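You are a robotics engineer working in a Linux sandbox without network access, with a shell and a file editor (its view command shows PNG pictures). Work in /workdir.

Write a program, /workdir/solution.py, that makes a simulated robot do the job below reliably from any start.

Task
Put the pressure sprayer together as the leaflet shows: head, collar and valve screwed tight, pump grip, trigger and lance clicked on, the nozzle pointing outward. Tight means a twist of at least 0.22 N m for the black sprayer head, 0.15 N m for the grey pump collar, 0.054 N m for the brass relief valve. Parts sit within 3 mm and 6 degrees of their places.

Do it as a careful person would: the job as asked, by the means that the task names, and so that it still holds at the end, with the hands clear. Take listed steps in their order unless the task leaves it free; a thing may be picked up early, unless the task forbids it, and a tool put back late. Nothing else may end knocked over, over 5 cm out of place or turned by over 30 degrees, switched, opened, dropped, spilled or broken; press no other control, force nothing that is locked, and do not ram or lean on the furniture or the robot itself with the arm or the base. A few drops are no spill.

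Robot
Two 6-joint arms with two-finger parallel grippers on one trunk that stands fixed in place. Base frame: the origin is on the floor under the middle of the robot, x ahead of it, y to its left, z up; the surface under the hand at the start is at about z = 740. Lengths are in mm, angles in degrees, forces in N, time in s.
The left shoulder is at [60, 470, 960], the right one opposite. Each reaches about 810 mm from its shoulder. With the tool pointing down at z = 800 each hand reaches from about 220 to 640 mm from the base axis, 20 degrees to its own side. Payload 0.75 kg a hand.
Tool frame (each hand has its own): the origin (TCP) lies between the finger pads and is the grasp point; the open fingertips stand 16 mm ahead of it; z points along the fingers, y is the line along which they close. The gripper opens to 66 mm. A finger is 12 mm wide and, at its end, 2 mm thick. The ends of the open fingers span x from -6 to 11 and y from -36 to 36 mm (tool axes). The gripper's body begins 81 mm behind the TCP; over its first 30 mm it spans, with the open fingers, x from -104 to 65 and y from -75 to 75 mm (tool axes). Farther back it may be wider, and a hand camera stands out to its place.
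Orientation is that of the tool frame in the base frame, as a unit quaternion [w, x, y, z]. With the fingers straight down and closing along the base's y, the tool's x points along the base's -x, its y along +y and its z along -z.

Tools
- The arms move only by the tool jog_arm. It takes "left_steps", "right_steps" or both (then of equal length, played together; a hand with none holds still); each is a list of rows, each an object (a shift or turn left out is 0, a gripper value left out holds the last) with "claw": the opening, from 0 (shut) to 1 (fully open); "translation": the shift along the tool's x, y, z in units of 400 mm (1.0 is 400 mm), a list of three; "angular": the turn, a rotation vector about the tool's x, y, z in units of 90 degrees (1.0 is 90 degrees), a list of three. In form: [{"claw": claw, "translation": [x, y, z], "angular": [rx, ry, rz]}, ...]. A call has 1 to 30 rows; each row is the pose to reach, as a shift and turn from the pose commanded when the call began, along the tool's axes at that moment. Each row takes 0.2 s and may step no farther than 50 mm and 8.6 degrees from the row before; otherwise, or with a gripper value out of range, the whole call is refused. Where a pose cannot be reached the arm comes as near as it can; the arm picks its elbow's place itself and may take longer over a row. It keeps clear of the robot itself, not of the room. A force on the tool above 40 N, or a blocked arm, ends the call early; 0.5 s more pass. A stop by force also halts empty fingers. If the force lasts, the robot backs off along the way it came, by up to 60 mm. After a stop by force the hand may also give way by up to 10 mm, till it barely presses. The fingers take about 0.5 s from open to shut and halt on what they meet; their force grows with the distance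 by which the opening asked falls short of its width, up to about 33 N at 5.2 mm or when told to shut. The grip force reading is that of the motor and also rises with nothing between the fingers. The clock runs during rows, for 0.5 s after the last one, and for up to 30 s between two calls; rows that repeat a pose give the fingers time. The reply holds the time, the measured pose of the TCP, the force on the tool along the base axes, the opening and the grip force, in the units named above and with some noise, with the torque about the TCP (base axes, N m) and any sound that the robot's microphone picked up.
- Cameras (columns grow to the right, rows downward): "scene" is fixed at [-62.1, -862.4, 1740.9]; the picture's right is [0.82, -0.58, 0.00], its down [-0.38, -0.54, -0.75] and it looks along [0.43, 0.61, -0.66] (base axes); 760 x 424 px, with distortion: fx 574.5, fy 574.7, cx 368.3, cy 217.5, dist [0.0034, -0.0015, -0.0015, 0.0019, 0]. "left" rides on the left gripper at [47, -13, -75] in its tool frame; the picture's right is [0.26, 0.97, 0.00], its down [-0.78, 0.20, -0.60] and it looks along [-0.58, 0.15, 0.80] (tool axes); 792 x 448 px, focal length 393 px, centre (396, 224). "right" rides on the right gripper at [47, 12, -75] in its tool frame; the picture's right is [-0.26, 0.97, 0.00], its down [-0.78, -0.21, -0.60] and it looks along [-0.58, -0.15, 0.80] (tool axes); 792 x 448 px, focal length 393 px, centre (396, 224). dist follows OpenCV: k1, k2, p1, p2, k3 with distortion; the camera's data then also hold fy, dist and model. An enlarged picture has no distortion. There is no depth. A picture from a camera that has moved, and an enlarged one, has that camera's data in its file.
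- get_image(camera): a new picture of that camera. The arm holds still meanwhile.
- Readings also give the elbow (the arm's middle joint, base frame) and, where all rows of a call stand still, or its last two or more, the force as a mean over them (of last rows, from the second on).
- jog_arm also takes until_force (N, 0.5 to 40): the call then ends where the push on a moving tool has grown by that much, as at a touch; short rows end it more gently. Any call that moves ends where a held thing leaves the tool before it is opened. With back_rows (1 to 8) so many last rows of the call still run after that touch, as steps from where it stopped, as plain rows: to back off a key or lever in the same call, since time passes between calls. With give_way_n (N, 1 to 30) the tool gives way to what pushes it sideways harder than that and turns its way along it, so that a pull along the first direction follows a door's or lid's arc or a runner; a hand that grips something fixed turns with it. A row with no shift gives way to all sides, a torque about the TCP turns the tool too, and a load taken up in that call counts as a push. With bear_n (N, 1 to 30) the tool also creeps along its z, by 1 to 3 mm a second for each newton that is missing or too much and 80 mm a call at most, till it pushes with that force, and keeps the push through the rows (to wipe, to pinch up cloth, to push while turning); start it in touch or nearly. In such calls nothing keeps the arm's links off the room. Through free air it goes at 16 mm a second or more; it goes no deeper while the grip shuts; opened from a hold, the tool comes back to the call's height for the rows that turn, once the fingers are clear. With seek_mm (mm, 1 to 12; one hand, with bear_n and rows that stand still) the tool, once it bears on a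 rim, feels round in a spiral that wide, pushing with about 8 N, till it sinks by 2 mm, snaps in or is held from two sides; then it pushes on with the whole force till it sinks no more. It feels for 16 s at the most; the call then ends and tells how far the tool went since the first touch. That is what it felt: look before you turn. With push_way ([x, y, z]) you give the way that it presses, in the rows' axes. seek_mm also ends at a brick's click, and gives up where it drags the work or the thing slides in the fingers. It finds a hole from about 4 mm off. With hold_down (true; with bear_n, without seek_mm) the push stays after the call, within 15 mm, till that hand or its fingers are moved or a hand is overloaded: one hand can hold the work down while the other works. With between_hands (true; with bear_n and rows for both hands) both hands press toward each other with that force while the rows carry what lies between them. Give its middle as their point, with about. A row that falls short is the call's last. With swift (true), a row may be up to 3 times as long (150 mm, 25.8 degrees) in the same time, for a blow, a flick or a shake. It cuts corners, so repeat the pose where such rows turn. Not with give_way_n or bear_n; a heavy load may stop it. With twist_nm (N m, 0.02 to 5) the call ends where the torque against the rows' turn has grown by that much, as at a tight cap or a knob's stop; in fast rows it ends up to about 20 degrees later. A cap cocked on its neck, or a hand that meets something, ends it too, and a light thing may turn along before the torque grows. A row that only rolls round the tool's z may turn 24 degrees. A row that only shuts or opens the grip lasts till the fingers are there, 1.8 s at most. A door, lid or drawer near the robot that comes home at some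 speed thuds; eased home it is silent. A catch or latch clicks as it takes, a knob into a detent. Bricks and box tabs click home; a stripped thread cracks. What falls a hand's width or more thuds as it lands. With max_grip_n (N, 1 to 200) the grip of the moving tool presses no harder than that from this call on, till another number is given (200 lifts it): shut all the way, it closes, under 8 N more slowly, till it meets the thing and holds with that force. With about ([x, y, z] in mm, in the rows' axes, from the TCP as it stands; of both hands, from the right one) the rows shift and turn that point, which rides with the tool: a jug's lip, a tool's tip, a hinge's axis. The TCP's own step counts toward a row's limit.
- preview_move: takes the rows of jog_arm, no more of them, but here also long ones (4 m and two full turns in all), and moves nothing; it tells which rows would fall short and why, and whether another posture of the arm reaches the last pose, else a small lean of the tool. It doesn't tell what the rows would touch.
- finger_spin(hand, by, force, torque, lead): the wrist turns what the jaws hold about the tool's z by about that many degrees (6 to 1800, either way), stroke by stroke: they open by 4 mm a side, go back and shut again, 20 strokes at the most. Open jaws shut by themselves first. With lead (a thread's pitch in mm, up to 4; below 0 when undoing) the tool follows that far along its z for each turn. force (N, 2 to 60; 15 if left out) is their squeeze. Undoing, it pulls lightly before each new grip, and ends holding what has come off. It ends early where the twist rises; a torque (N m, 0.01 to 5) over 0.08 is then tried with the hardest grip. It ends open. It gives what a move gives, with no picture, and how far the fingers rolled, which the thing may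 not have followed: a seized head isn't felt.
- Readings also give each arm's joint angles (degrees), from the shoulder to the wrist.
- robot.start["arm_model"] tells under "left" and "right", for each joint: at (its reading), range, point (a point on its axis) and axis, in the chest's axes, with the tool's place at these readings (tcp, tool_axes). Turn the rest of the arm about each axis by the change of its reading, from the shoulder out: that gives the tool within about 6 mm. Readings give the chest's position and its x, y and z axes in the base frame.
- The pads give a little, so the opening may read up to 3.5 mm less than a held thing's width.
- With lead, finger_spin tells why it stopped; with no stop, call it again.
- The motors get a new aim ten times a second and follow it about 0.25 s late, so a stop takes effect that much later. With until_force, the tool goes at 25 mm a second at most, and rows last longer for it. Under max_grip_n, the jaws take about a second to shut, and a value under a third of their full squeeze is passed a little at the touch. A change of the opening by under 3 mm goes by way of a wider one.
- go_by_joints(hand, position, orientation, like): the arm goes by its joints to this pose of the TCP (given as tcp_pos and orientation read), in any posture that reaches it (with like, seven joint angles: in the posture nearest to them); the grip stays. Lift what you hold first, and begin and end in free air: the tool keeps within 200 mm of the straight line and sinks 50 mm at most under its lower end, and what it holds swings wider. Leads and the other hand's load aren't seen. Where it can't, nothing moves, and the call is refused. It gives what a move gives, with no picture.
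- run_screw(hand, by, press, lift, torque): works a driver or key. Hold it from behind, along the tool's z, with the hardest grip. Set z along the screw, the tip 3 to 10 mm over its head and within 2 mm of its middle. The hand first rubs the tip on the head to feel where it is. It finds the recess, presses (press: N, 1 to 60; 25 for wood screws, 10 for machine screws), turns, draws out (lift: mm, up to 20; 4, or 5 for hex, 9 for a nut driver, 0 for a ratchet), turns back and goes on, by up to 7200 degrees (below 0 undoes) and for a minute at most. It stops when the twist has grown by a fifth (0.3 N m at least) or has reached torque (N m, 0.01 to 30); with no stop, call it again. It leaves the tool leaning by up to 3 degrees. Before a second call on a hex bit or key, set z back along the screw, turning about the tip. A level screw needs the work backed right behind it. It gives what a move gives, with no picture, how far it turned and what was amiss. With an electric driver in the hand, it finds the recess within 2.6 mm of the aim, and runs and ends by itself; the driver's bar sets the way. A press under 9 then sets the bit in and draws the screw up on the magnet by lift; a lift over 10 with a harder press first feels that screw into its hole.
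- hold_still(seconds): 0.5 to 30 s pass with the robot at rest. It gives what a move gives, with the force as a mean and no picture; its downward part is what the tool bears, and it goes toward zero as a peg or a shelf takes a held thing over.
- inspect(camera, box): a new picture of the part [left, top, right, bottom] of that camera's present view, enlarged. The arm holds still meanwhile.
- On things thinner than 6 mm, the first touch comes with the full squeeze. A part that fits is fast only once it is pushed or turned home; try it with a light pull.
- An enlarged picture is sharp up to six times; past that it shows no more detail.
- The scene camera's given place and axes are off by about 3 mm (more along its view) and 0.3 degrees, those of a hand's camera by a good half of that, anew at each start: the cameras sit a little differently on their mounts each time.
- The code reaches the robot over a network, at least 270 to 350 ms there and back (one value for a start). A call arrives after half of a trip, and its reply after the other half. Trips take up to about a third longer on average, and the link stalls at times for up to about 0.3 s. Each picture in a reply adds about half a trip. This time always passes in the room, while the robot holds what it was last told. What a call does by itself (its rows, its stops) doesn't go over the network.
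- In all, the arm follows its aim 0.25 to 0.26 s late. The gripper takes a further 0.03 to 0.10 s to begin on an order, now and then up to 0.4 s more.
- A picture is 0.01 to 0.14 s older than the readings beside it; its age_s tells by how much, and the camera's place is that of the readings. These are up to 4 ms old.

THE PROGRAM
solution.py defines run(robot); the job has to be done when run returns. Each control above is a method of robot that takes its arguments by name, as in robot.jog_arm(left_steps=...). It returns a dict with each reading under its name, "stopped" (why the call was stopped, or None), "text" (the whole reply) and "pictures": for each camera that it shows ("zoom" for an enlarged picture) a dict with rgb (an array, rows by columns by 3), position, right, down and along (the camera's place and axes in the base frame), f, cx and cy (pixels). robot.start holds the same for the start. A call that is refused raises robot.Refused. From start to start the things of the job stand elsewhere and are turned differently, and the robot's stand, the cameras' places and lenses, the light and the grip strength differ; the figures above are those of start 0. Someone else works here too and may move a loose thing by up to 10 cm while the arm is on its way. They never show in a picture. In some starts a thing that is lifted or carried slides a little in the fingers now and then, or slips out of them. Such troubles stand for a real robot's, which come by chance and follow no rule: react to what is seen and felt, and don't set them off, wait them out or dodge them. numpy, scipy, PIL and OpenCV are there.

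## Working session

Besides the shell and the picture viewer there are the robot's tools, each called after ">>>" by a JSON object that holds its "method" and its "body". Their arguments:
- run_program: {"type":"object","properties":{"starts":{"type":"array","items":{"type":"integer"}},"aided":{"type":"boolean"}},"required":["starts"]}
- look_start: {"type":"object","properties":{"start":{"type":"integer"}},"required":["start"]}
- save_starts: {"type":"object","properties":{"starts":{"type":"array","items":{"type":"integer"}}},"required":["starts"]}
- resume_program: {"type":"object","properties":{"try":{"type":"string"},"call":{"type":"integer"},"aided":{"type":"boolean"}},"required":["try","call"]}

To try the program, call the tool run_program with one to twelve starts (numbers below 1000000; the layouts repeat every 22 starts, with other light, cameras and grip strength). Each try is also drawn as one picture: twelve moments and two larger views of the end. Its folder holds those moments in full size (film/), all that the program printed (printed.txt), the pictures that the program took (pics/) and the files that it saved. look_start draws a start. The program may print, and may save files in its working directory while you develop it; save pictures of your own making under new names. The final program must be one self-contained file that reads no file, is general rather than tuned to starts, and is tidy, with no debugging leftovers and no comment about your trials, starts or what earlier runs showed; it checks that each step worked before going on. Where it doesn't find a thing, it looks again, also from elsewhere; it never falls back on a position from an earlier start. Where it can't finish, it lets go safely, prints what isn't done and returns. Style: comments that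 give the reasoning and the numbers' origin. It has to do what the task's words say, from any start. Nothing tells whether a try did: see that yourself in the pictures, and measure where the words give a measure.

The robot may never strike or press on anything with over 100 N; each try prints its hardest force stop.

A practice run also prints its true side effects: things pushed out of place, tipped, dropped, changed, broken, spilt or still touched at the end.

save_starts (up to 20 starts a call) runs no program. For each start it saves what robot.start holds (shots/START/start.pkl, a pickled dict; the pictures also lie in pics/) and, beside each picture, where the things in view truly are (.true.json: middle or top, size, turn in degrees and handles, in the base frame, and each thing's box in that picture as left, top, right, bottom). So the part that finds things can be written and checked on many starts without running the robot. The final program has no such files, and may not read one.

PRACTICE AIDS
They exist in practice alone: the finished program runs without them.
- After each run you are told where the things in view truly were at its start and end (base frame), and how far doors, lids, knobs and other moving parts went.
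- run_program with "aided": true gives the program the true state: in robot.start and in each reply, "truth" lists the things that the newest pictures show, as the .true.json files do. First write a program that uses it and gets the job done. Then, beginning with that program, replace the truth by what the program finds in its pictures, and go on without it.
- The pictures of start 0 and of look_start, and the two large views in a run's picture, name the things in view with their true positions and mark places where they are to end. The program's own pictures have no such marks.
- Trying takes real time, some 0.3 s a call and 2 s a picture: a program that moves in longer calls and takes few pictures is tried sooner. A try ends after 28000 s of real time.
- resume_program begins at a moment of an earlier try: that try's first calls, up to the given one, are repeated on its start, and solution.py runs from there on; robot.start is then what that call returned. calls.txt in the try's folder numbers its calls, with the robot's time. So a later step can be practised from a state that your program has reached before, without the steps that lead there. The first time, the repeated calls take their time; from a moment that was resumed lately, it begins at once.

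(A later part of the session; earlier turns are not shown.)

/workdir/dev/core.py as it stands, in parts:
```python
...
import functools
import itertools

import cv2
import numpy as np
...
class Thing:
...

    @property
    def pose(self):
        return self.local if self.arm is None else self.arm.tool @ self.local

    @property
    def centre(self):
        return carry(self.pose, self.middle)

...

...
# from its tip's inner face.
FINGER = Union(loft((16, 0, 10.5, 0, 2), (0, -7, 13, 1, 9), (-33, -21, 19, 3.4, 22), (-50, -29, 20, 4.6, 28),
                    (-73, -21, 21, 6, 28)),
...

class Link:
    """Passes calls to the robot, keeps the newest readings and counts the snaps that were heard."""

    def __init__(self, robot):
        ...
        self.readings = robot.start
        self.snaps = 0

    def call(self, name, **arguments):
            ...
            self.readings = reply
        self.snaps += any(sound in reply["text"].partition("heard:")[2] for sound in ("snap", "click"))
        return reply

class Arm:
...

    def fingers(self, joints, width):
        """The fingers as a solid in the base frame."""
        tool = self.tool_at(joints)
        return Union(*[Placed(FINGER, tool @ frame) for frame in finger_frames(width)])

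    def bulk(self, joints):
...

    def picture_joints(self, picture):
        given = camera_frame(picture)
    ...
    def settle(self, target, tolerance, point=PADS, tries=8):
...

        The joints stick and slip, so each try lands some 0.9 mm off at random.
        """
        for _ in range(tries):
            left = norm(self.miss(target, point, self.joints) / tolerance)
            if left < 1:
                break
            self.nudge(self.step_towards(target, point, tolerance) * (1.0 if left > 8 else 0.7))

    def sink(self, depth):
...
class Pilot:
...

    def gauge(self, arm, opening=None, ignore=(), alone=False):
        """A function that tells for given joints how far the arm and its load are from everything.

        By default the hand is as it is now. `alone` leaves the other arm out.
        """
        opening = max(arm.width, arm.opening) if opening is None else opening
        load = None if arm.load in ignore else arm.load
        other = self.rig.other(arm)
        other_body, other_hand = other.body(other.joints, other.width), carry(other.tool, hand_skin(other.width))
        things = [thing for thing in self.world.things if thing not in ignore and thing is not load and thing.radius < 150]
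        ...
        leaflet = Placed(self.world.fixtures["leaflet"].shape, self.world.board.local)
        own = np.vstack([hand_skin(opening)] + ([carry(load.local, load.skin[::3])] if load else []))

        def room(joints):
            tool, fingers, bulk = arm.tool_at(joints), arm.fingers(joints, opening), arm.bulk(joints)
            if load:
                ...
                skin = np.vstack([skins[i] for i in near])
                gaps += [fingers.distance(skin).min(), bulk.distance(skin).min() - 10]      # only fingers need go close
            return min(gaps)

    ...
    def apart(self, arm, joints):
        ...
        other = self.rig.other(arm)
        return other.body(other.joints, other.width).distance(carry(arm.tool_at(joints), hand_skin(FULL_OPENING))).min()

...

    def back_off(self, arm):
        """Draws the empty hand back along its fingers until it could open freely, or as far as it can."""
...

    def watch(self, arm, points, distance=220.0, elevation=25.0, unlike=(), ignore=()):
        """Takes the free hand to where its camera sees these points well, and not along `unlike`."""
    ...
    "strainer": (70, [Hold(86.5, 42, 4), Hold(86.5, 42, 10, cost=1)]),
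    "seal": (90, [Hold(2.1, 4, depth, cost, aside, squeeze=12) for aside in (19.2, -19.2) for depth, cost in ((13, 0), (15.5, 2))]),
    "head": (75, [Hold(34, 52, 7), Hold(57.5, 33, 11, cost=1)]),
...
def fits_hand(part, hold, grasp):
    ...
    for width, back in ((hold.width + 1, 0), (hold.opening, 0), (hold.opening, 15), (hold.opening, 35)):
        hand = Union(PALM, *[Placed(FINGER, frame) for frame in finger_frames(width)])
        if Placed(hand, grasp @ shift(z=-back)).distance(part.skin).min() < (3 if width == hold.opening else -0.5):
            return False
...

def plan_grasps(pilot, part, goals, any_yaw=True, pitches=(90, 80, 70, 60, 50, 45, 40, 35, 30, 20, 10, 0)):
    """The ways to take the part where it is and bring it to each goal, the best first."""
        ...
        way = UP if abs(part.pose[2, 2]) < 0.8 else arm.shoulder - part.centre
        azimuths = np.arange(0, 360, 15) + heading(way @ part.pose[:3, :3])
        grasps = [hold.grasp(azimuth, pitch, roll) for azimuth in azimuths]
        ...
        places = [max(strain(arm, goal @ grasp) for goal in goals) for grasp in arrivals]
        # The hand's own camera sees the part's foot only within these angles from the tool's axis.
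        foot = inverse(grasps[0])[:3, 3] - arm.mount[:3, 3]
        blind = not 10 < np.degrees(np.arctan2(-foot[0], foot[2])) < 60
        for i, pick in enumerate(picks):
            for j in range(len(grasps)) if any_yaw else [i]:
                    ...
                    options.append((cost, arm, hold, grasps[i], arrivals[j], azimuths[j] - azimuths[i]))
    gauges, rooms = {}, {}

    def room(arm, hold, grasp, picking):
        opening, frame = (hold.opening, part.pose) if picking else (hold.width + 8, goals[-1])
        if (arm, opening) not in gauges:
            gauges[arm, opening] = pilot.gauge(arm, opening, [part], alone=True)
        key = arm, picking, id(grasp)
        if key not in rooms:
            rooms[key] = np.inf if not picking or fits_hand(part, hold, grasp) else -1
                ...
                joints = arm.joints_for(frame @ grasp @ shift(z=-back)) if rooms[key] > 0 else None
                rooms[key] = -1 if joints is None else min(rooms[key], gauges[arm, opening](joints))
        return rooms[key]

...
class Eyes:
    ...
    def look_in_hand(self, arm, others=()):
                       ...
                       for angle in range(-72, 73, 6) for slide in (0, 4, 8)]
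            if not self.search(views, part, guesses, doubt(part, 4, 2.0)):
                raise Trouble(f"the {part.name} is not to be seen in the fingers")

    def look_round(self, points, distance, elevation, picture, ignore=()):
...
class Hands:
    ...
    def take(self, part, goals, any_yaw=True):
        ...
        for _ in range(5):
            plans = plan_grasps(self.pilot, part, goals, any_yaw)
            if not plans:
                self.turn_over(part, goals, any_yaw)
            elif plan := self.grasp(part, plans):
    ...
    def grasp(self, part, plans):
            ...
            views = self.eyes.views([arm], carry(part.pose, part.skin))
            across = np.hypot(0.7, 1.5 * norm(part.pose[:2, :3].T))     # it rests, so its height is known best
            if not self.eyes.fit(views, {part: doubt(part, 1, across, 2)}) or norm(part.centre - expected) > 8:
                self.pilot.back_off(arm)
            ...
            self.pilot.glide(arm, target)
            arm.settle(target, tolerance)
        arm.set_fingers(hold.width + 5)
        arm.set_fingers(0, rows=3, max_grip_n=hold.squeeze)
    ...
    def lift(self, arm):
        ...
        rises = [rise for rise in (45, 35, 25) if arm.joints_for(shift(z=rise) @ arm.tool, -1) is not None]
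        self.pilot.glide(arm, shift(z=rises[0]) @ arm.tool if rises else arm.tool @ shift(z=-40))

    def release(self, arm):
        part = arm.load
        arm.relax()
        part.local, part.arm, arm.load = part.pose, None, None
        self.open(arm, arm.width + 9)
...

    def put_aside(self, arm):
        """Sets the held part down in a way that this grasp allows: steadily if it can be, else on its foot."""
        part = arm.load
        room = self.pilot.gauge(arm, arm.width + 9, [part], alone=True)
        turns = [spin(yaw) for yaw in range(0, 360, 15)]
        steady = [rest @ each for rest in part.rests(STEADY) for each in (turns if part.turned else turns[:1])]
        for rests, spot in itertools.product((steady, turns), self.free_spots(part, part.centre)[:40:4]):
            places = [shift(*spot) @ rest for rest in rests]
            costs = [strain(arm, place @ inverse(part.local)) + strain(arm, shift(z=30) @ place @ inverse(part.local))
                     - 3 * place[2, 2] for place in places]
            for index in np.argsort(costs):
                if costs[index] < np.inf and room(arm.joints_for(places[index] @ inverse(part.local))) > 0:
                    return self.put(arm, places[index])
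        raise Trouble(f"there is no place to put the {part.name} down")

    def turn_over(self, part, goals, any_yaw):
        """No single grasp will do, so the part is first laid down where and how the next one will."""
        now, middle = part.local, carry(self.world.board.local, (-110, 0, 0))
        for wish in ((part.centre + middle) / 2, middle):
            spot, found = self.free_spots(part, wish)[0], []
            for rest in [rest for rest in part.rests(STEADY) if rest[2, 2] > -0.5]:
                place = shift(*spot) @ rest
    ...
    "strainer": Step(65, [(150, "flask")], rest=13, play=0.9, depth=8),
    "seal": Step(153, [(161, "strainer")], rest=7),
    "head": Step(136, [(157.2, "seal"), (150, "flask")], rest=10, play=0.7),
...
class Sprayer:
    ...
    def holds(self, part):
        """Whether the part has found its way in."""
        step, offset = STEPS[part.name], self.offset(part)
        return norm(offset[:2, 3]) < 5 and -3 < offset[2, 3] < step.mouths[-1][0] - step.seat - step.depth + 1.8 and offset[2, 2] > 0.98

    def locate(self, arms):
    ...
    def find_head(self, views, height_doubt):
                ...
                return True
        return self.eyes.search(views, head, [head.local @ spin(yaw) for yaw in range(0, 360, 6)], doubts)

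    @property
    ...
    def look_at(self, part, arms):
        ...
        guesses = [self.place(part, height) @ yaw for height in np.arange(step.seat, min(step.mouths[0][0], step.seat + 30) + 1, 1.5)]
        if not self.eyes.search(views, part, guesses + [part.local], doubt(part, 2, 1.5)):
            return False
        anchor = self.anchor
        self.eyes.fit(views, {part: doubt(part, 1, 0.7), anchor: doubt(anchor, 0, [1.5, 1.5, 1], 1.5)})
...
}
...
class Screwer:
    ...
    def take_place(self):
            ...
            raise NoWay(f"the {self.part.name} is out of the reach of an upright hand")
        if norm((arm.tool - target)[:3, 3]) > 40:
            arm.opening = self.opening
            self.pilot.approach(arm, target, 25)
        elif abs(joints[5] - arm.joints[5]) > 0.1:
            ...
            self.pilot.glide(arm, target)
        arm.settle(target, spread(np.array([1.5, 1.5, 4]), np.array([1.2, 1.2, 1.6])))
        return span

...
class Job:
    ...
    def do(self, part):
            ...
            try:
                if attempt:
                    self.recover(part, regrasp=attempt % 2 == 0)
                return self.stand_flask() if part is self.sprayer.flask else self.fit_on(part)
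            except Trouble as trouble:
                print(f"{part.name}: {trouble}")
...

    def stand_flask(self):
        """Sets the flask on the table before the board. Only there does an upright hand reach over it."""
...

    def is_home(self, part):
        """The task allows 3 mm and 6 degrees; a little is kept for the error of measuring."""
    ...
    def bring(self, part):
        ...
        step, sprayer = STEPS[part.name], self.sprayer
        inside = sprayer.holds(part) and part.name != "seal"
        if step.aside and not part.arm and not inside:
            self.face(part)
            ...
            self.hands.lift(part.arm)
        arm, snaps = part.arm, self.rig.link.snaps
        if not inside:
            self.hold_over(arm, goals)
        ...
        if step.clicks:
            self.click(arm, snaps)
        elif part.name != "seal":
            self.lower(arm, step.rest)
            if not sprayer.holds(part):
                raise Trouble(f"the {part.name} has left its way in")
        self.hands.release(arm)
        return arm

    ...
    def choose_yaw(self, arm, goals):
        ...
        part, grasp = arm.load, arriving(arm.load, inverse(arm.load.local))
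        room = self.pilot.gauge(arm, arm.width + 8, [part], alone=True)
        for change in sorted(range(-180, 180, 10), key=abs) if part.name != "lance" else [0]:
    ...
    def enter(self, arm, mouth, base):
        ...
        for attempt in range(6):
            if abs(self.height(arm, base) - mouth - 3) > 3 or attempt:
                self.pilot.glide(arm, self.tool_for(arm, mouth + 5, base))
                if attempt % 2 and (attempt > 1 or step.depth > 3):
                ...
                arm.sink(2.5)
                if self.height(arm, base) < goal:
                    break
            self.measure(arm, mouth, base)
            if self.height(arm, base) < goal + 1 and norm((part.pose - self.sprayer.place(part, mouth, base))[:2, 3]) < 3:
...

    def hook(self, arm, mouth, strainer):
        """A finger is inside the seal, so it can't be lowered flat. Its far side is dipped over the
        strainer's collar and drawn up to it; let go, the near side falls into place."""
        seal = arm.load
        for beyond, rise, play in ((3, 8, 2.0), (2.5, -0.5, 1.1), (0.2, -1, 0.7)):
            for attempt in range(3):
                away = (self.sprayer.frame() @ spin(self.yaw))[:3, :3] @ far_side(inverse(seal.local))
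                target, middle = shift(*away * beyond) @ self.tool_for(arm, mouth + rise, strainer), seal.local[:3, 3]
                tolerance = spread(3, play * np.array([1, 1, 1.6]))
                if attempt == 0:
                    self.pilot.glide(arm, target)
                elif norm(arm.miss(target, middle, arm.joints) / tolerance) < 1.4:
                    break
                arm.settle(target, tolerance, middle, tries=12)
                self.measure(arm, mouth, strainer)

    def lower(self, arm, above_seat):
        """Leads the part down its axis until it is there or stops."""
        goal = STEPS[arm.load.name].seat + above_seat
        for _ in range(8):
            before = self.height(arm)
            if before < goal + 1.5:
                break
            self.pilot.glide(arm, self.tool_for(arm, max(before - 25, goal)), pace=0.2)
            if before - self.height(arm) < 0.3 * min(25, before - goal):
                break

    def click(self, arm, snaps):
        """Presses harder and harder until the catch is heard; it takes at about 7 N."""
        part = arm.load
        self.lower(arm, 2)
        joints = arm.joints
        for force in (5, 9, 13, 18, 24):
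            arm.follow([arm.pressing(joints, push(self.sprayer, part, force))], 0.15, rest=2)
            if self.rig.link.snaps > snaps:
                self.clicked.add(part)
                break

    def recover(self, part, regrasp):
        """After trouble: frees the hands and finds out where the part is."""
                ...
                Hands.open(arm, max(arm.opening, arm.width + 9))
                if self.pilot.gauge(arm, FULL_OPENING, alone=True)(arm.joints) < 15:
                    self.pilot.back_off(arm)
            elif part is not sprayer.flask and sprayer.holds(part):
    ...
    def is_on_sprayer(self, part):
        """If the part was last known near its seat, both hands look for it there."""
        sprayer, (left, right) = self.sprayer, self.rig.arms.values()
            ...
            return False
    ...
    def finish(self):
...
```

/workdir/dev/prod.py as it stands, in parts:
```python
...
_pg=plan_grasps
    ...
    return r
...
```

View /workdir/v/a.png

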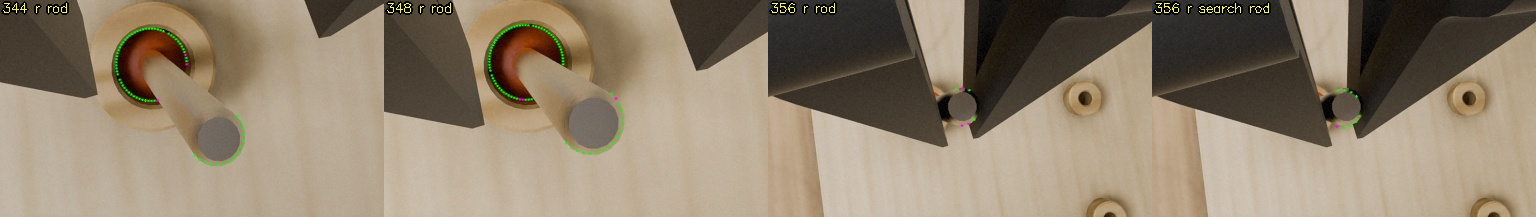

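```bash
cd /workdir && cp -r src cache/src_038 && cat dev/ed.py && cat > /tmp/e1.py <<'E'
from ed import *
# ---------------- arm
swap('30','FINGER = Union(loft','class Link:','''FINGER = [[(16, 0, 10.5, 0, 2), (0, -7, 13, 1, 9), (-33, -21, 19, 3.4, 22), (-50, -29, 20, 4.6, 28), (-73, -21, 21, 6, 28)],
          [(-36, 0, 21, 3.6, 23), (-44, 0, 27, 4.2, 26), (-54, 0, 28, 5, 28), (-66, 0, 21, 6, 28)]]
PALM = Union(block((-40, 30), (-77, 77), (-100, -73)), block((-40, 30), (-40, 40), (-230, -100)),
             block((-115, -40), (-30, 30), (-138, -90)), block((30, 65), (-28, 28), (-100, -68)))
LIMB = block((-30, 30), (-35, 35), (-20, 320))
ANY_OPENING = (0.0, FULL_OPENING)


@functools.cache
def swept_fingers(narrow, wide):
    """Both fingers with all that they sweep between two openings, and points on the whole hand."""
    fingers = Union(*[loft(*[(z, x0, x1, side * (y0 + narrow / 2), side * (y1 + wide / 2)) for z, x0, x1, y0, y1 in piece])
                      for piece in FINGER for side in (1, -1)])
    return fingers, np.vstack([PALM.surface(40), fingers.surface(20)])


def hand_shape(*widths):
    return swept_fingers(round(min(widths)), round(max(widths)))


''')
sub('30',('''    """Passes calls to the robot, keeps the newest readings and counts the snaps that were heard."""''',
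'''    """Passes calls to the robot, keeps the newest readings and listens for the catches."""'''),
('''        self.snaps = 0
''','''        self.latched = False        # a catch snaps as it takes, and pops as it lets go
'''),
('''        self.snaps += any(sound in reply["text"].partition("heard:")[2] for sound in ("snap", "click"))
''','''        for sound in re.findall(r"\\b(snap|click|pop)", reply["text"].partition("heard:")[2].partition("\\n")[0]):
            self.latched = sound != "pop"
'''),
('''    def fingers(self, joints, width):
        """The fingers as a solid in the base frame."""
        tool = self.tool_at(joints)
        return Union(*[Placed(FINGER, tool @ frame) for frame in finger_frames(width)])
''','''    def fingers(self, joints, *widths):
        """The fingers as a solid in the base frame."""
        return Placed(hand_shape(*widths)[0], self.tool_at(joints))
'''),
('''    def picture_joints(self''','''    @property
    def touching(self):
        """In free air the joints' friction reads as up to 5 N upwards, and as up to 19 N in all."""
        return self.reading("force")[2] > 7.5 or norm(self.reading("force")) > 23

    def picture_joints(self'''),
('''        The joints stick and slip, so each try lands some 0.9 mm off at random.
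        """
        for _ in range(tries):
            left = norm(self.miss(target, point, self.joints) / tolerance)
            if left < 1:
                break
            self.nudge(self.step_towards(target, point, tolerance) * (1.0 if left > 8 else 0.7))
''','''        The joints stick and slip, so each try lands some 0.9 mm off at random. It doesn't
        push on against what it touches. Returns how many mm are left.
        """
        touches = 0
        for tried in itertools.count():
            if self.touching:
                touches += 1
                self.relax()
            miss = self.miss(target, point, self.joints)
            left = norm(miss / tolerance)
            if left < 1 or tried == tries or touches * norm(miss[3:]) > 4:
                return norm(miss[3:])
            self.nudge(self.step_towards(target, point, tolerance) * (1.0 if left > 8 else 0.7))
'''))
sub('10',('import itertools\n','import itertools\nimport re\n'))
# ---------------- pilot
sub('60',('def gauge(self, arm, opening=None, ignore=(), alone=False):','def gauge(self, arm, widths=None, ignore=(), alone=False):'),
('''        By default the hand is as it is now. `alone` leaves the other arm out.
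        """
        opening = max(arm.width, arm.opening) if opening is None else opening
''','''        The fingers count at all openings between the `widths`; by default at those of the next
        move. `alone` leaves the other arm out.
        """
        widths = widths or (arm.width, arm.width if arm.load else arm.opening)
'''),
('carry(other.tool, hand_skin(other.width))','carry(other.tool, hand_shape(other.width)[1])'),
('[hand_skin(opening)]','[hand_shape(*widths)[1]]'),('arm.fingers(joints, opening)','arm.fingers(joints, *widths)'),
('''                gaps += [fingers.distance(skin).min(), bulk.distance(skin).min() - 10]      # only fingers need go close
''','''                wide = bulk.distance(skin).min()
                gaps += [fingers.distance(skin).min(), wide - np.clip(0.6 * wide, 2, 10)]   # only fingers need go close
'''),
('hand_skin(FULL_OPENING)','hand_shape(FULL_OPENING)[1]'))
swap('60','    def back_off(self','    def watch(self','''    def is_clear(self, arm):
        """Whether the hand could open and shut freely."""
        return self.gauge(arm, ANY_OPENING, alone=True)(arm.joints) > 6

    def back_off(self, arm):
        """Draws the empty hand back along its fingers until it is clear; where the reach ends, the shoulder lifts it."""
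        room, target = self.gauge(arm, ANY_OPENING, alone=True), arm.tool
        for back in range(10, 121, 10):
            joints = arm.joints_for(arm.tool @ shift(z=-back), -1)
            if joints is None:
                break
            target = arm.tool_at(joints)
            if back >= 35 and room(joints) > 12:
                break
        self.glide(arm, target)
        for _ in range(5):
            if not self.is_clear(arm):
                arm.sink(-15)

''')
# ---------------- grasps
sub('65',('''        hand = Union(PALM, *[Placed(FINGER, frame) for frame in finger_frames(width)])
''','''        hand = Union(PALM, hand_shape(width)[0])
'''),
('for depth, cost in ((13, 0), (15.5, 2))','for depth, cost in ((13.5, 0), (15.5, 2))'),
('''pitches=(90, 80, 70, 60, 50, 45, 40, 35, 30, 20, 10, 0)):''','''pitches=(90, 80, 70, 60, 50, 45, 40, 35, 30, 20, 10, 0), step=15):'''),
('np.arange(0, 360, 15) + heading','np.arange(0, 360, step) + heading'),
('''        # The hand's own camera sees the part's foot only within these angles from the tool's axis.
        foot = inverse(grasps[0])[:3, 3] - arm.mount[:3, 3]
        blind = not 10 < np.degrees(np.arctan2(-foot[0], foot[2])) < 60
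''','''        # The hand's own camera sees the part's foot only within these angles from the tool's axis,
        # and next to nothing of the rod if it looks along it.
        foot = inverse(grasps[0])[:3, 3] - arm.mount[:3, 3]
        blind = (int(not 10 < np.degrees(np.arctan2(-foot[0], foot[2])) < 60)
                 + 3 * (part.name == "rod" and norm((grasps[0] @ arm.mount)[:2, 3]) < 25))
'''),
('''        opening, frame = (hold.opening, part.pose) if picking else (hold.width + 8, goals[-1])
        if (arm, opening) not in gauges:
            gauges[arm, opening] = pilot.gauge(arm, opening, [part], alone=True)
        key = arm, picking, id(grasp)
''','''        opening, frame = (hold.opening, part.pose) if picking else (hold.width + 8, goals[-1])
        key = arm, picking, id(grasp)
'''),
('''                rooms[key] = -1 if joints is None else min(rooms[key], gauges[arm, opening](joints))
''','''                widths = opening if back else hold.width, opening
                rooms[key] = -1 if joints is None else min(rooms[key], gauge(arm, widths)(joints))
'''),
('''    gauges, rooms = {}, {}
''','''    gauge, rooms = functools.cache(lambda arm, widths: pilot.gauge(arm, widths, [part], alone=True)), {}
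'''))
# ---------------- eyes
sub('70',('''            if not self.search(views, part, guesses, doubt(part, 4, 2.0)):
                raise Trouble(f"the {part.name} is not to be seen in the fingers")
''','''            if self.search(views, part, guesses, doubt(part, 4, 2.0)):
                return
            if others:
                raise Trouble(f"the {part.name} is not to be seen in the fingers")
            self.pilot.watch(self.rig.other(arm), carry(part.pose, part.skin[::len(part.skin) // 20]), 280, 20, ignore=[part])
            self.look_in_hand(arm, [self.rig.other(arm)])
'''))
# ---------------- hands
sub('75',('''            plans = plan_grasps(self.pilot, part, goals, any_yaw)
            if not plans:
''','''            plans = plan_grasps(self.pilot, part, goals, any_yaw) or plan_grasps(self.pilot, part, goals, any_yaw, step=5)
            if not plans:
'''),
('''            across = np.hypot(0.7, 1.5 * norm(part.pose[:2, :3].T))     # it rests, so its height is known best
            if not self.eyes.fit(views, {part: doubt(part, 1, across, 2)}) or''','''            if not self.eyes.fit(views, {part: doubt(part, 1, 1.6, 2)}) or'''),
('''            arm.settle(target, tolerance)
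''','''            if arm.settle(target, tolerance) > 5:
                raise Trouble(f"the fingers are held up on their way to the {part.name}")
'''),
('''        self.pilot.glide(arm, shift(z=rises[0]) @ arm.tool if rises else arm.tool @ shift(z=-40))

    def release(self, arm):
        part = arm.load
        arm.relax()
''','''        before = arm.tool[2, 3]
        self.pilot.glide(arm, shift(z=rises[0]) @ arm.tool if rises else arm.tool @ shift(z=-40))
        if arm.tool[2, 3] < before + 10 and arm.reading("force")[2] < -10:
            name = arm.load.name
            self.release(arm)
            raise Trouble(f"the {name} is caught and can't be lifted")

    def release(self, arm, relax=True):
        part = arm.load
        if relax:
            arm.relax()
'''))
swap('75','    def put_aside(self','    def turn_over(self','''    def put_aside(self, arm):
        """Sets the held part down as this grasp allows: steadily if it can be, else on its foot, else as it hangs."""
        part, grasp = arm.load, inverse(arm.load.local)
        widths = arm.width, arm.width + 9
        room, hand = self.pilot.gauge(arm, widths, [part], alone=True), carry(grasp, hand_shape(*widths)[1])
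        turns = [spin(yaw) for yaw in range(0, 360, 15)]
        steady = [rest @ each for rest in part.rests(STEADY) for each in (turns if part.turned else turns[:1])]
        hanging = [each @ pose(part.pose[:3, :3]) @ shift(*-part.middle) for each in turns]
        for (rests, drop), spot in itertools.product(((steady, 4), (turns, 1), (hanging, 50)), self.free_spots(part, part.centre)[:40:4]):
            ways = []
            for rest in rests:
                lowest = carry(rest, part.skin)[:, 2].min(), carry(rest, hand)[:, 2].min() - 1
                place = shift(*spot) @ shift(z=-min(lowest)) @ rest
                if lowest[0] - lowest[1] < drop:
                    ways.append((strain(arm, place @ grasp) + strain(arm, shift(z=30) @ place @ grasp) - 3 * place[2, 2], place))
            for cost, place in sorted(ways, key=lambda way: way[0]):
                if cost < np.inf and room(arm.joints_for(place @ grasp)) > 0:
                    return self.put(arm, place)
        raise Trouble(f"there is no place to put the {part.name} down")

''')
E
./py /tmp/e1.py; cat dev/t_lying.py | cut -c1-200; cat dev/fake.py | cut -c1-220 | head -90
```

```text
def sub(f,*pairs):
    import glob
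    f=glob.glob('/workdir/src/%s*'%f)[0] if f[0].isdigit() else f
    s=open(f).read()
    for a,b in pairs:
        assert s.count(a)==1,(f,a,s.count(a))
        s=s.replace(a,b)
    open(f,'w').write(s)
def swap(f,start,end,new):
    """replaces from `start` up to (not including) `end`"""
    import glob
    f=glob.glob('/workdir/src/%s*'%f)[0] if f[0].isdigit() else f
    s=open(f).read();assert s.count(start)==1,(f,start,s.count(start));i=s.index(start);j=s.index(end,i+1) if end else len(s)
    open(f,'w').write(s[:i]+new+s[j:])
import sys;sys.argv=['x','l'+sys.argv[1]]+sys.argv[1:]
src=open('/workdir/dev/fake.py').read();exec(src[:src.index("if __name__")])
rng=np.random.default_rng(int(sys.argv[2]))
for name in sys.argv[4:]:
  res=[]
  for k in range(int(sys.argv[3])):
    n=int(rng.integers(22));job=make(n);W=job.world;sp=job.sprayer;names=list(W.parts);p=W.parts[name]
    if name!='flask':
        sp.flask.local=shift(W.board.local[0,3]-260,rng.uniform(-80,60),740)
        for m in names[1:names.index(name)]:W.parts[m].local=sp.place(W.parts[m],STEPS[m].seat)@spin(rng.uniform(0,360));sp.add(W.parts[m])
    rests=p.rests(10);tilts=sorted({round(r[2,2],1) for r in rests}-{1.0});t=tilts[k%len(tilts)];rests=[r for r in rests if round(r[2,2],1)==t]
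    spots=job.hands.free_spots(p,blend(p.pose,sp.flask.pose,rng.uniform(0,1))[:3,3]+np.r_[rng.normal(0,60,2),0]);p.local=shift(*spots[0])@rests[rng.integers(len(rests))]
    d='%s t%.0f h%.0f'%(p.centre[:2].round(),angle_between(p.pose[:3,2],UP),heading(p.pose[:3,2]));say('CASE',name,n,d);t0=time.process_time();n0=_st['t']
    try:job.stand_flask() if name=='flask' else job.bring(p);res.append('ok%d(%.0f)'%(angle_between([0,(1-t*t)**.5,t],UP),time.process_time()-t0))
    except Trouble as e:res.append('\n   FAIL %d %s %s (%.0f)\n'%(n,d,e,time.process_time()-t0))
  builtins.print(name,*res,flush=True)
"""kinematic stand-in: checks planning over layouts without vision or contact"""
import sys,os,json,pickle
os.makedirs('/tmp/fake%s'%sys.argv[1],exist_ok=True);os.chdir('/tmp/fake%s'%sys.argv[1])
exec(compile(''.join(open('/workdir/dev/'+f).read() for f in('core.py','hook.py','prod.py')),'/workdir/solution.py','exec'))
SHOTS=False
class Robot:
    class Refused(Exception):pass
    def __init__(s,start):s.start=start;s.r={k:v for k,v in start.items() if k not in('pictures','truth')};s.job=None;s.t=0;s.n=0
    def _set(s,arm,aim,opening):
        q=arm.solve(aim)+SAG-s.lag(arm,arm.solve(aim));T=arm.chain(q)[2];sg=[-1,1,1,-1,1,-1] if arm.side=='left' else 1
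        s.r=dict(s.r,**{arm.side+'_tcp_pos':T[:3,3],arm.side+'_orientation':np.roll(Rotation.from_matrix(T[:3,:3]).as_quat(),1),arm.side+'_joint angles':list(np.insert(np.degrees(q)*sg,2,0)),arm.side+'_grip_width':openin
        s.was[arm.side]=opening
    was={};at={}
    def lag(s,arm,a):
        q=s.at[arm.side]=np.clip(s.at.get(arm.side,a),a-STICTION,a+STICTION);return a-q
    def _reply(s,dt):s.t+=dt+.9;_st['t']=s.t;_st['n']+=1;return dict(s.r,text='',stopped=None)
    def jog_arm(s,**k):
        for arm in s.job.rig.arms.values():
            for row in k.get(arm.side+'_steps',[]):s._set(arm,arm.aim@twist_pose(np.r_[np.array(row['angular'])*np.pi/2,np.array(row['translation'])*400]),row['claw']*66);s.t+=.2
        return s._reply(0)
    def go_by_joints(s,hand,position,orientation,like):
        arm=s.job.rig.arms[hand];s._set(arm,pose(Rotation.from_quat(np.roll(orientation,-1)).as_matrix(),position),arm.opening);return s._reply(1)
    def hold_still(s,seconds):return s._reply(seconds)
def layout(job,n):
    T={}
    for f in glob.glob('/workdir/shots/%d/pics/*.true.json'%n):
        for t in json.load(open(f))['things']:T[t['name'].split()[-1].replace('tube','strainer')]=t
    W=job.world;k=next(k for k in('seal','rod') if k in T);W.board.local=shift(*(T[k]['centre'][:2]-HOLDERS[k][:2,3]),749)
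    for f in W.fixtures.values():f.local=W.board.local
    for p in W.parts.values():
        if p.name in HOLDERS:p.local=W.board.local@HOLDERS[p.name]
        elif p.name in T:t=T[p.name];p.local=shift(*t['centre'])@spin(t['yaw'])@pose(turn_x(np.radians(t['tilt'] if t['tilt']>45 else 0)))@shift(*-p.middle);p.local=shift(z=W.ground(p.centre,5)-carry(p.local,p.skin)[:,2]
    for p in W.parts.values():
        if p.local is None:p.local=shift(*job.hands.free_spots(p,np.array([500,0,740]))[0]);say('hidden',p.name)
def make(n):
    R=Robot(pickle.load(open('/workdir/shots/%d/start.pkl'%n,'rb')));R.at={};R.was={};job=R.job=Job(R);layout(job,n)
    for arm in job.rig.arms.values():arm.go(arm.joints_for(mirrored(arm,*PARKED)))
    return job
Eyes.views=lambda s,arms,*a:[None];Eyes.fit=lambda s,v,d:list(d);Sprayer.find_head=lambda s,v,d:True;Eyes.confirm=lambda s,p:True
def _look(s,p,arms):
    st=STEPS[p.name];p.local=s.place(p,st.seat+min(st.rest,s.offset(p)[2,3])*(p.name in THREADS))@spin(heading(s.offset(p)[:3,0]));return True
Sprayer.look_at=_look
_strokes=Screwer.strokes
def _s(s,angle,count=1):_strokes(s,angle,count);s.part.local=shift(z=-min(s.sprayer.offset(s.part)[2,3],angle*count/360*s.thread.lead))@s.part.local
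_tight=Screwer.tighten
def _t(s):
    _tight(s);s.part.local=shift(z=-s.sprayer.offset(s.part)[2,3])@s.part.local
    if s.part.name=='collar':s.sprayer.turn(np.random.uniform(0,360))
    return 1.
Screwer.tighten=_t
_click=Job.click
def _c(s,arm,n):s.lower(arm,0);s.clicked.add(arm.load)
Job.click=_c
if __name__=='__main__':
  for n in map(int,sys.argv[2:]):
    say('LAYOUT',n);np.random.seed(n);job=make(n);res=[];t0=time.process_time();print=lambda *a:(res.append(a[0]),say('PRINT',*a))
    try:
        for p in job.world.parts.values():_do(job,p)
    except Lost as e:res.append(str(e))
    except Exception:res.append(traceback.format_exc())
    builtins.print(n,'t%.0f cpu%.0f'%(_st['t'],time.process_time()-t0),job.sprayer.frame()[:2,3].round(),list(dict.fromkeys(res)),flush=True)
```

```bash
cd /workdir && cat > /tmp/e2.py <<'E'
from ed import *
sub('80',('''    "seal": Step(153, [(161, "strainer")], rest=7),''','''    "seal": Step(153, [(161, "strainer")], rest=7, depth=0),'''),
('''        """Whether the part has found its way in."""
        step, offset = STEPS[part.name], self.offset(part)
        return norm(offset[:2, 3]) < 5 and -3 < offset[2, 3] < step.mouths[-1][0] - step.seat - step.depth + 1.8 and offset[2, 2] > 0.98
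''','''        """Whether the part has found its way in. The seal may yet hang askew."""
        step, offset = STEPS[part.name], self.offset(part)
        return (norm(offset[:2, 3]) < 5 and -3 < offset[2, 3] < step.mouths[-1][0] - step.seat - step.depth + 1.8
                and angle_between(offset[:3, 2], UP) < (25 if part.name == "seal" else 11))

    @contextlib.contextmanager
    def as_one(self):
        """While the flask is carried, it stands for the round parts in it too."""
        flask, bare, fitted = self.flask, self.flask.shape, self.fitted
        flask.shape, self.fitted = Union(bare, *[Placed(part.shape, shift(z=STEPS[part.name].seat)) for part in fitted]), []
        for part in fitted:
            part.local = None
        yield
        flask.shape, self.fitted = bare, fitted
        self.align()
'''),
('''        return self.eyes.search(views, head, [head.local @ spin(yaw) for yaw in range(0, 360, 6)], doubts)
''','''        # A tight valve takes the sprayer round its own axis.
        turns = [spin(yaw) for yaw in range(0, 360, 6)] + [shift(VALVE_HOLE) @ spin(-yaw) @ shift(-VALVE_HOLE) for yaw in range(6, 100, 6)]
        return self.eyes.search(views, head, [head.local @ each for each in turns], doubts)
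'''),
('''        if not self.eyes.search(views, part, guesses + [part.local], doubt(part, 2, 1.5)):
            return False
''','''        if part.name == "seal":     # one side down on the flange, the other caught on the collar
            guesses += [low @ spin(side) @ shift(aside, 0, rise) @ pose(turn_y(np.radians(tilt)))
                        for side in range(0, 360, 20) for aside, rise, tilt in ((1, 4.2, 12), (3, 6, 17))]
        seen = self.eyes.search(views, part, guesses + [part.local], doubt(part, 2, 1.5))
        if not part.turned and not seen:
            guesses = [blend(low, high, share) @ spin(angle) for share in spaced(step.rest, 4) for angle in range(0, 360, 6)]
            seen = self.eyes.search(views, part, guesses, doubt(part, 1, 2, 3))
        if not seen or part is self.head and not self.find_head(views, 1.0):
            return False
'''))
sub('85',('''        if norm((arm.tool - target)[:3, 3]) > 40:
            arm.opening = self.opening
''','''        now = inverse(target) @ arm.tool
        if norm(now[:2, 3]) > 8 or abs(now[2, 3]) > 40 or angle_between(now[:3, 2], UP) > 7:
            if not self.pilot.is_clear(arm):
                self.pilot.back_off(arm)
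            arm.opening = self.opening
'''),
('''        arm.settle(target, spread(np.array([1.5, 1.5, 4]), np.array([1.2, 1.2, 1.6])))
''','''        if arm.settle(target, spread(np.array([1.5, 1.5, 4]), np.array([1.2, 1.2, 1.6]))) > 5:
            raise Trouble(f"the fingers are held up on their way round the {self.part.name}")
'''))
swap('90','    def stand_flask(self','    def is_home(self','''    def spot_cost(self, spots):
        """How badly these spots suit the work. Only before the board does an upright hand reach over the sprayer."""
        world, sprayer = self.world, self.sprayer
        near, far = np.sort([norm((spots - arm.shoulder)[:, :2]) for arm in self.rig.arms.values()], axis=0)
        return ((np.maximum(0, near - 490) / 25) ** 2 + np.maximum(0, far - 560) / 30 + abs(world.off_board(spots) - 80) / 60
                + np.clip(spots[:, 1], 0, 40) / 50      # the right hand has the higher work
                + np.maximum(0, 90 - TRUNK.distance(spots)) / 10
                + (np.maximum(0, 160 - world.clearance(spots, [sprayer.flask, *sprayer.fitted])) / 45) ** 3)

    def best_spot(self):
        spots = carry(self.world.board.local, list(itertools.product((-240, -255, -270), range(-300, 301, 10), [-BOARD_THICKNESS])))
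        return spots[self.spot_cost(spots).argmin()]

    def stand_flask(self):
        """Sets the flask on the table where the work is best done."""
        flask, place = self.sprayer.flask, shift(*self.best_spot())
        goals = [shift(z=30) @ place, place]
        if not flask.arm:
            self.yaw = self.hands.take(flask, goals).yaw
            self.hands.lift(flask.arm)
        arm = flask.arm
        self.eyes.look_in_hand(arm)
        self.choose_yaw(arm, goals)
        self.hands.put(arm, place @ spin(self.yaw))
        self.pilot.watch(self.rig.other(arm), ring(place, 30, [20, 80, 140]), 300, ignore=[flask])
        self.sprayer.locate([self.rig.other(arm), arm])

    def keep_in_reach(self):
        """Brings the flask back if someone has moved it to a bad spot."""
        sprayer = self.sprayer
        now, best = self.spot_cost(np.array([sprayer.frame()[:3, 3], self.best_spot()]))
        if now > best + 3.5 and not sprayer.holds(sprayer.head):
            with sprayer.as_one():
                self.do(sprayer.flask)
            if sprayer.fitted and not self.is_on_sprayer(sprayer.fitted[-1]):
                raise Lost(f"the {sprayer.fitted.pop().name} is no longer in the flask")

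    def fit_on(self, part):
        sprayer = self.sprayer
        if part.arm or not sprayer.holds(part) or not (part.name in ("seal", *THREADS) or self.is_home(part)):
            if not part.arm and not sprayer.holds(part):
                self.keep_in_reach()
            self.check(part, self.bring(part))
        if part.name == "seal":
            self.check(part, self.line_up(part))
        elif part.name in THREADS:
            Screwer(self, part).run()
        if not self.is_home(part):
            raise Trouble(f"the {part.name} is not home")
        sprayer.add(part)

    def check(self, part, arm):
        if not self.sprayer.look_at(part, [self.rig.other(arm), arm]):
            raise Trouble(f"the {part.name} is not seen in its place")

''')
sub('90',('''        inside = sprayer.holds(part) and part.name != "seal"
''','''        inside = sprayer.holds(part)
'''),
('''        arm, snaps = part.arm, self.rig.link.snaps
''','''        arm = part.arm
        self.rig.link.latched = inside and part in self.clicked
'''),
('''            self.click(arm, snaps)
        elif part.name != "seal":
            self.lower(arm, step.rest)
            if not sprayer.holds(part):
                raise Trouble(f"the {part.name} has left its way in")
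        self.hands.release(arm)
''','''            self.click(arm)
            return arm
        if part.name != "seal":
            self.lower(arm, step.rest)
            if not sprayer.holds(part):
                raise Trouble(f"the {part.name} has left its way in")
        self.hands.release(arm)
'''),
('self.pilot.gauge(arm, arm.width + 8, [part], alone=True)','self.pilot.gauge(arm, (arm.width, arm.width + 8), [part], alone=True)'),
('''            if abs(self.height(arm, base) - mouth - 3) > 3 or attempt:
                self.pilot.glide''','''            if attempt:
                arm.relax()
            if abs(self.height(arm, base) - mouth - 3) > 3 or attempt:
                self.pilot.glide'''),
('''                if self.height(arm, base) < goal:
                    break
''','''                if self.height(arm, base) < goal or arm.touching:
                    break
'''),
('''                if self.pilot.gauge(arm, FULL_OPENING, alone=True)(arm.joints) < 15:
''','''                if not self.pilot.is_clear(arm):
'''),
('''        """If the part was last known near its seat, both hands look for it there."""''','''        """If the part was last known up on the sprayer, both hands look for it there."""'''),
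('''part.local is None or norm(sprayer.offset(part)[:2, 3]) > 25:''','''part.local is None or part.centre[2] < TABLE_Z + 100:'''),
('''self.world.board.local is not None and self.pilot.gauge(arm, alone=True)(arm.joints) < 10:''','''self.world.board.local is not None and not self.pilot.is_clear(arm):'''))
swap('90','    def hook(self','    def lower(self','''    def hook(self, arm, mouth, strainer):
        """A finger is inside the seal, so it can't be lowered flat. Its far side is dipped over the
        strainer's collar and drawn up to it; let go, the near side falls into place."""
        seal = arm.load
        for beyond, rise, play in ((3, 9, 2.0), (2.5, 0, 1.2), (0.6, 0, 0.9)):
            self.measure(arm, mouth, strainer)
            away = (self.sprayer.frame() @ spin(self.yaw))[:3, :3] @ far_side(inverse(seal.local))
            fingertip = carry(arriving(seal, inverse(seal.local)), (PAD_X, 0, 16))[2]      # it stays 2 mm over the collar
            target = shift(*away * beyond) @ self.tool_for(arm, mouth + rise + max(-1, 2 - fingertip), strainer)
            self.pilot.glide(arm, target)
            arm.settle(target, spread(3, play * np.array([1, 1, 1.4])), seal.local[:3, 3], tries=12)

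    def line_up(self, seal):
        """The neck, the strainer's flange and the seal are equally wide. Fingers that shut on all three, once each
        way, bring them into line, and a seal that hangs on the collar drops. Returns the arm."""
        def pinch(roll):
            axes = tool_axes(heading(seal.pose[:3, 2]) + 90, 90, roll)      # at roll 0, along the seal's slope
            return pose(axes, carry(self.sprayer.frame(), UP * (STEPS["seal"].seat - 2))) @ shift(-PAD_X, 0, -10)

        ways = [(arm, rolls) for arm in self.rig.arms.values() for rolls in itertools.product((0, 180), (90, 270))]
        arm, rolls = min(ways, key=lambda way: sum(strain(way[0], pinch(roll)) for roll in way[1])
                         + norm((way[0].tool - seal.pose)[:3, 3]) / 200)
        arm.opening = FULL_OPENING
        self.pilot.approach(arm, pinch(rolls[0]), 30)
        self.pilot.watch(self.rig.other(arm), ring(seal.pose, 25, [0, 10]), 220, 20, ignore=[seal])
        for roll, pace in zip(rolls, (0.3, 1.0)):
            self.pilot.glide(arm, pinch(roll), pace)
            if arm.settle(pinch(roll), spread(3, np.array([1.5, 1.5, 2]))) > 5:
                raise Trouble("the fingers are held up on their way round the seal")
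            arm.set_fingers(48)
            arm.set_fingers(0, max_grip_n=15)
            Hands.open(arm, FULL_OPENING)
        self.pilot.back_off(arm)
        return arm

''')
swap('90','    def click(self','    def recover(self','''    def click(self, arm):
        """Presses harder and harder until the catch is heard (at about 7 N), and lets go.

        It snaps a millimetre short of home and pops out again if eased there. So one harder push
        follows, and a light one lasts while the fingers open.
        """
        part, link = arm.load, self.rig.link
        self.lower(arm, 2)
        joints = arm.joints
        for force in (5, 9, 13, 17, 21, 25):
            snapped = link.latched
            arm.follow([arm.pressing(joints, push(self.sprayer, part, force))], 0.15, rest=2)
            if snapped and force > 9:
                break
        arm.follow([arm.pressing(arm.joints, push(self.sprayer, part, 1.5))], 0.15, rest=1)
        self.hands.release(arm, relax=False)
        (self.clicked.add if link.latched else self.clicked.discard)(part)

''')
sub('dev/prod.py',("snaps=job.rig.link.snaps,",""),("job.rig.link.snaps=X['snaps'];",""),("trace(Job,'click',lambda r,s,arm,*a:_off(s.sprayer,arm.load),True)","trace(Job,'line_up');trace(Job,'click')"))
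sub('dev/fake.py',("def _c(s,arm,n):s.lower(arm,0);s.clicked.add(arm.load)","def _c(s,arm):s.lower(arm,0);s.clicked.add(arm.load);s.hands.release(arm)"))
E
./py /tmp/e2.py && ./build dev/prod.py && (./py dev/fake.py a 0 1 2 3 4 5 6 7 8 9 10 > /tmp/a.txt 2>&1 & ./py dev/fake.py b 21 17 11 12 13 14 15 16 18 19 20 > /tmp/b.txt 2>&1; wait; cat /tmp/a.txt /tmp/b.txt | cut -c1-900)
```

```text
Still running in the background as job /tmp/bash_jobs.1000/6b876bb33ac6 (pid 7792).
```

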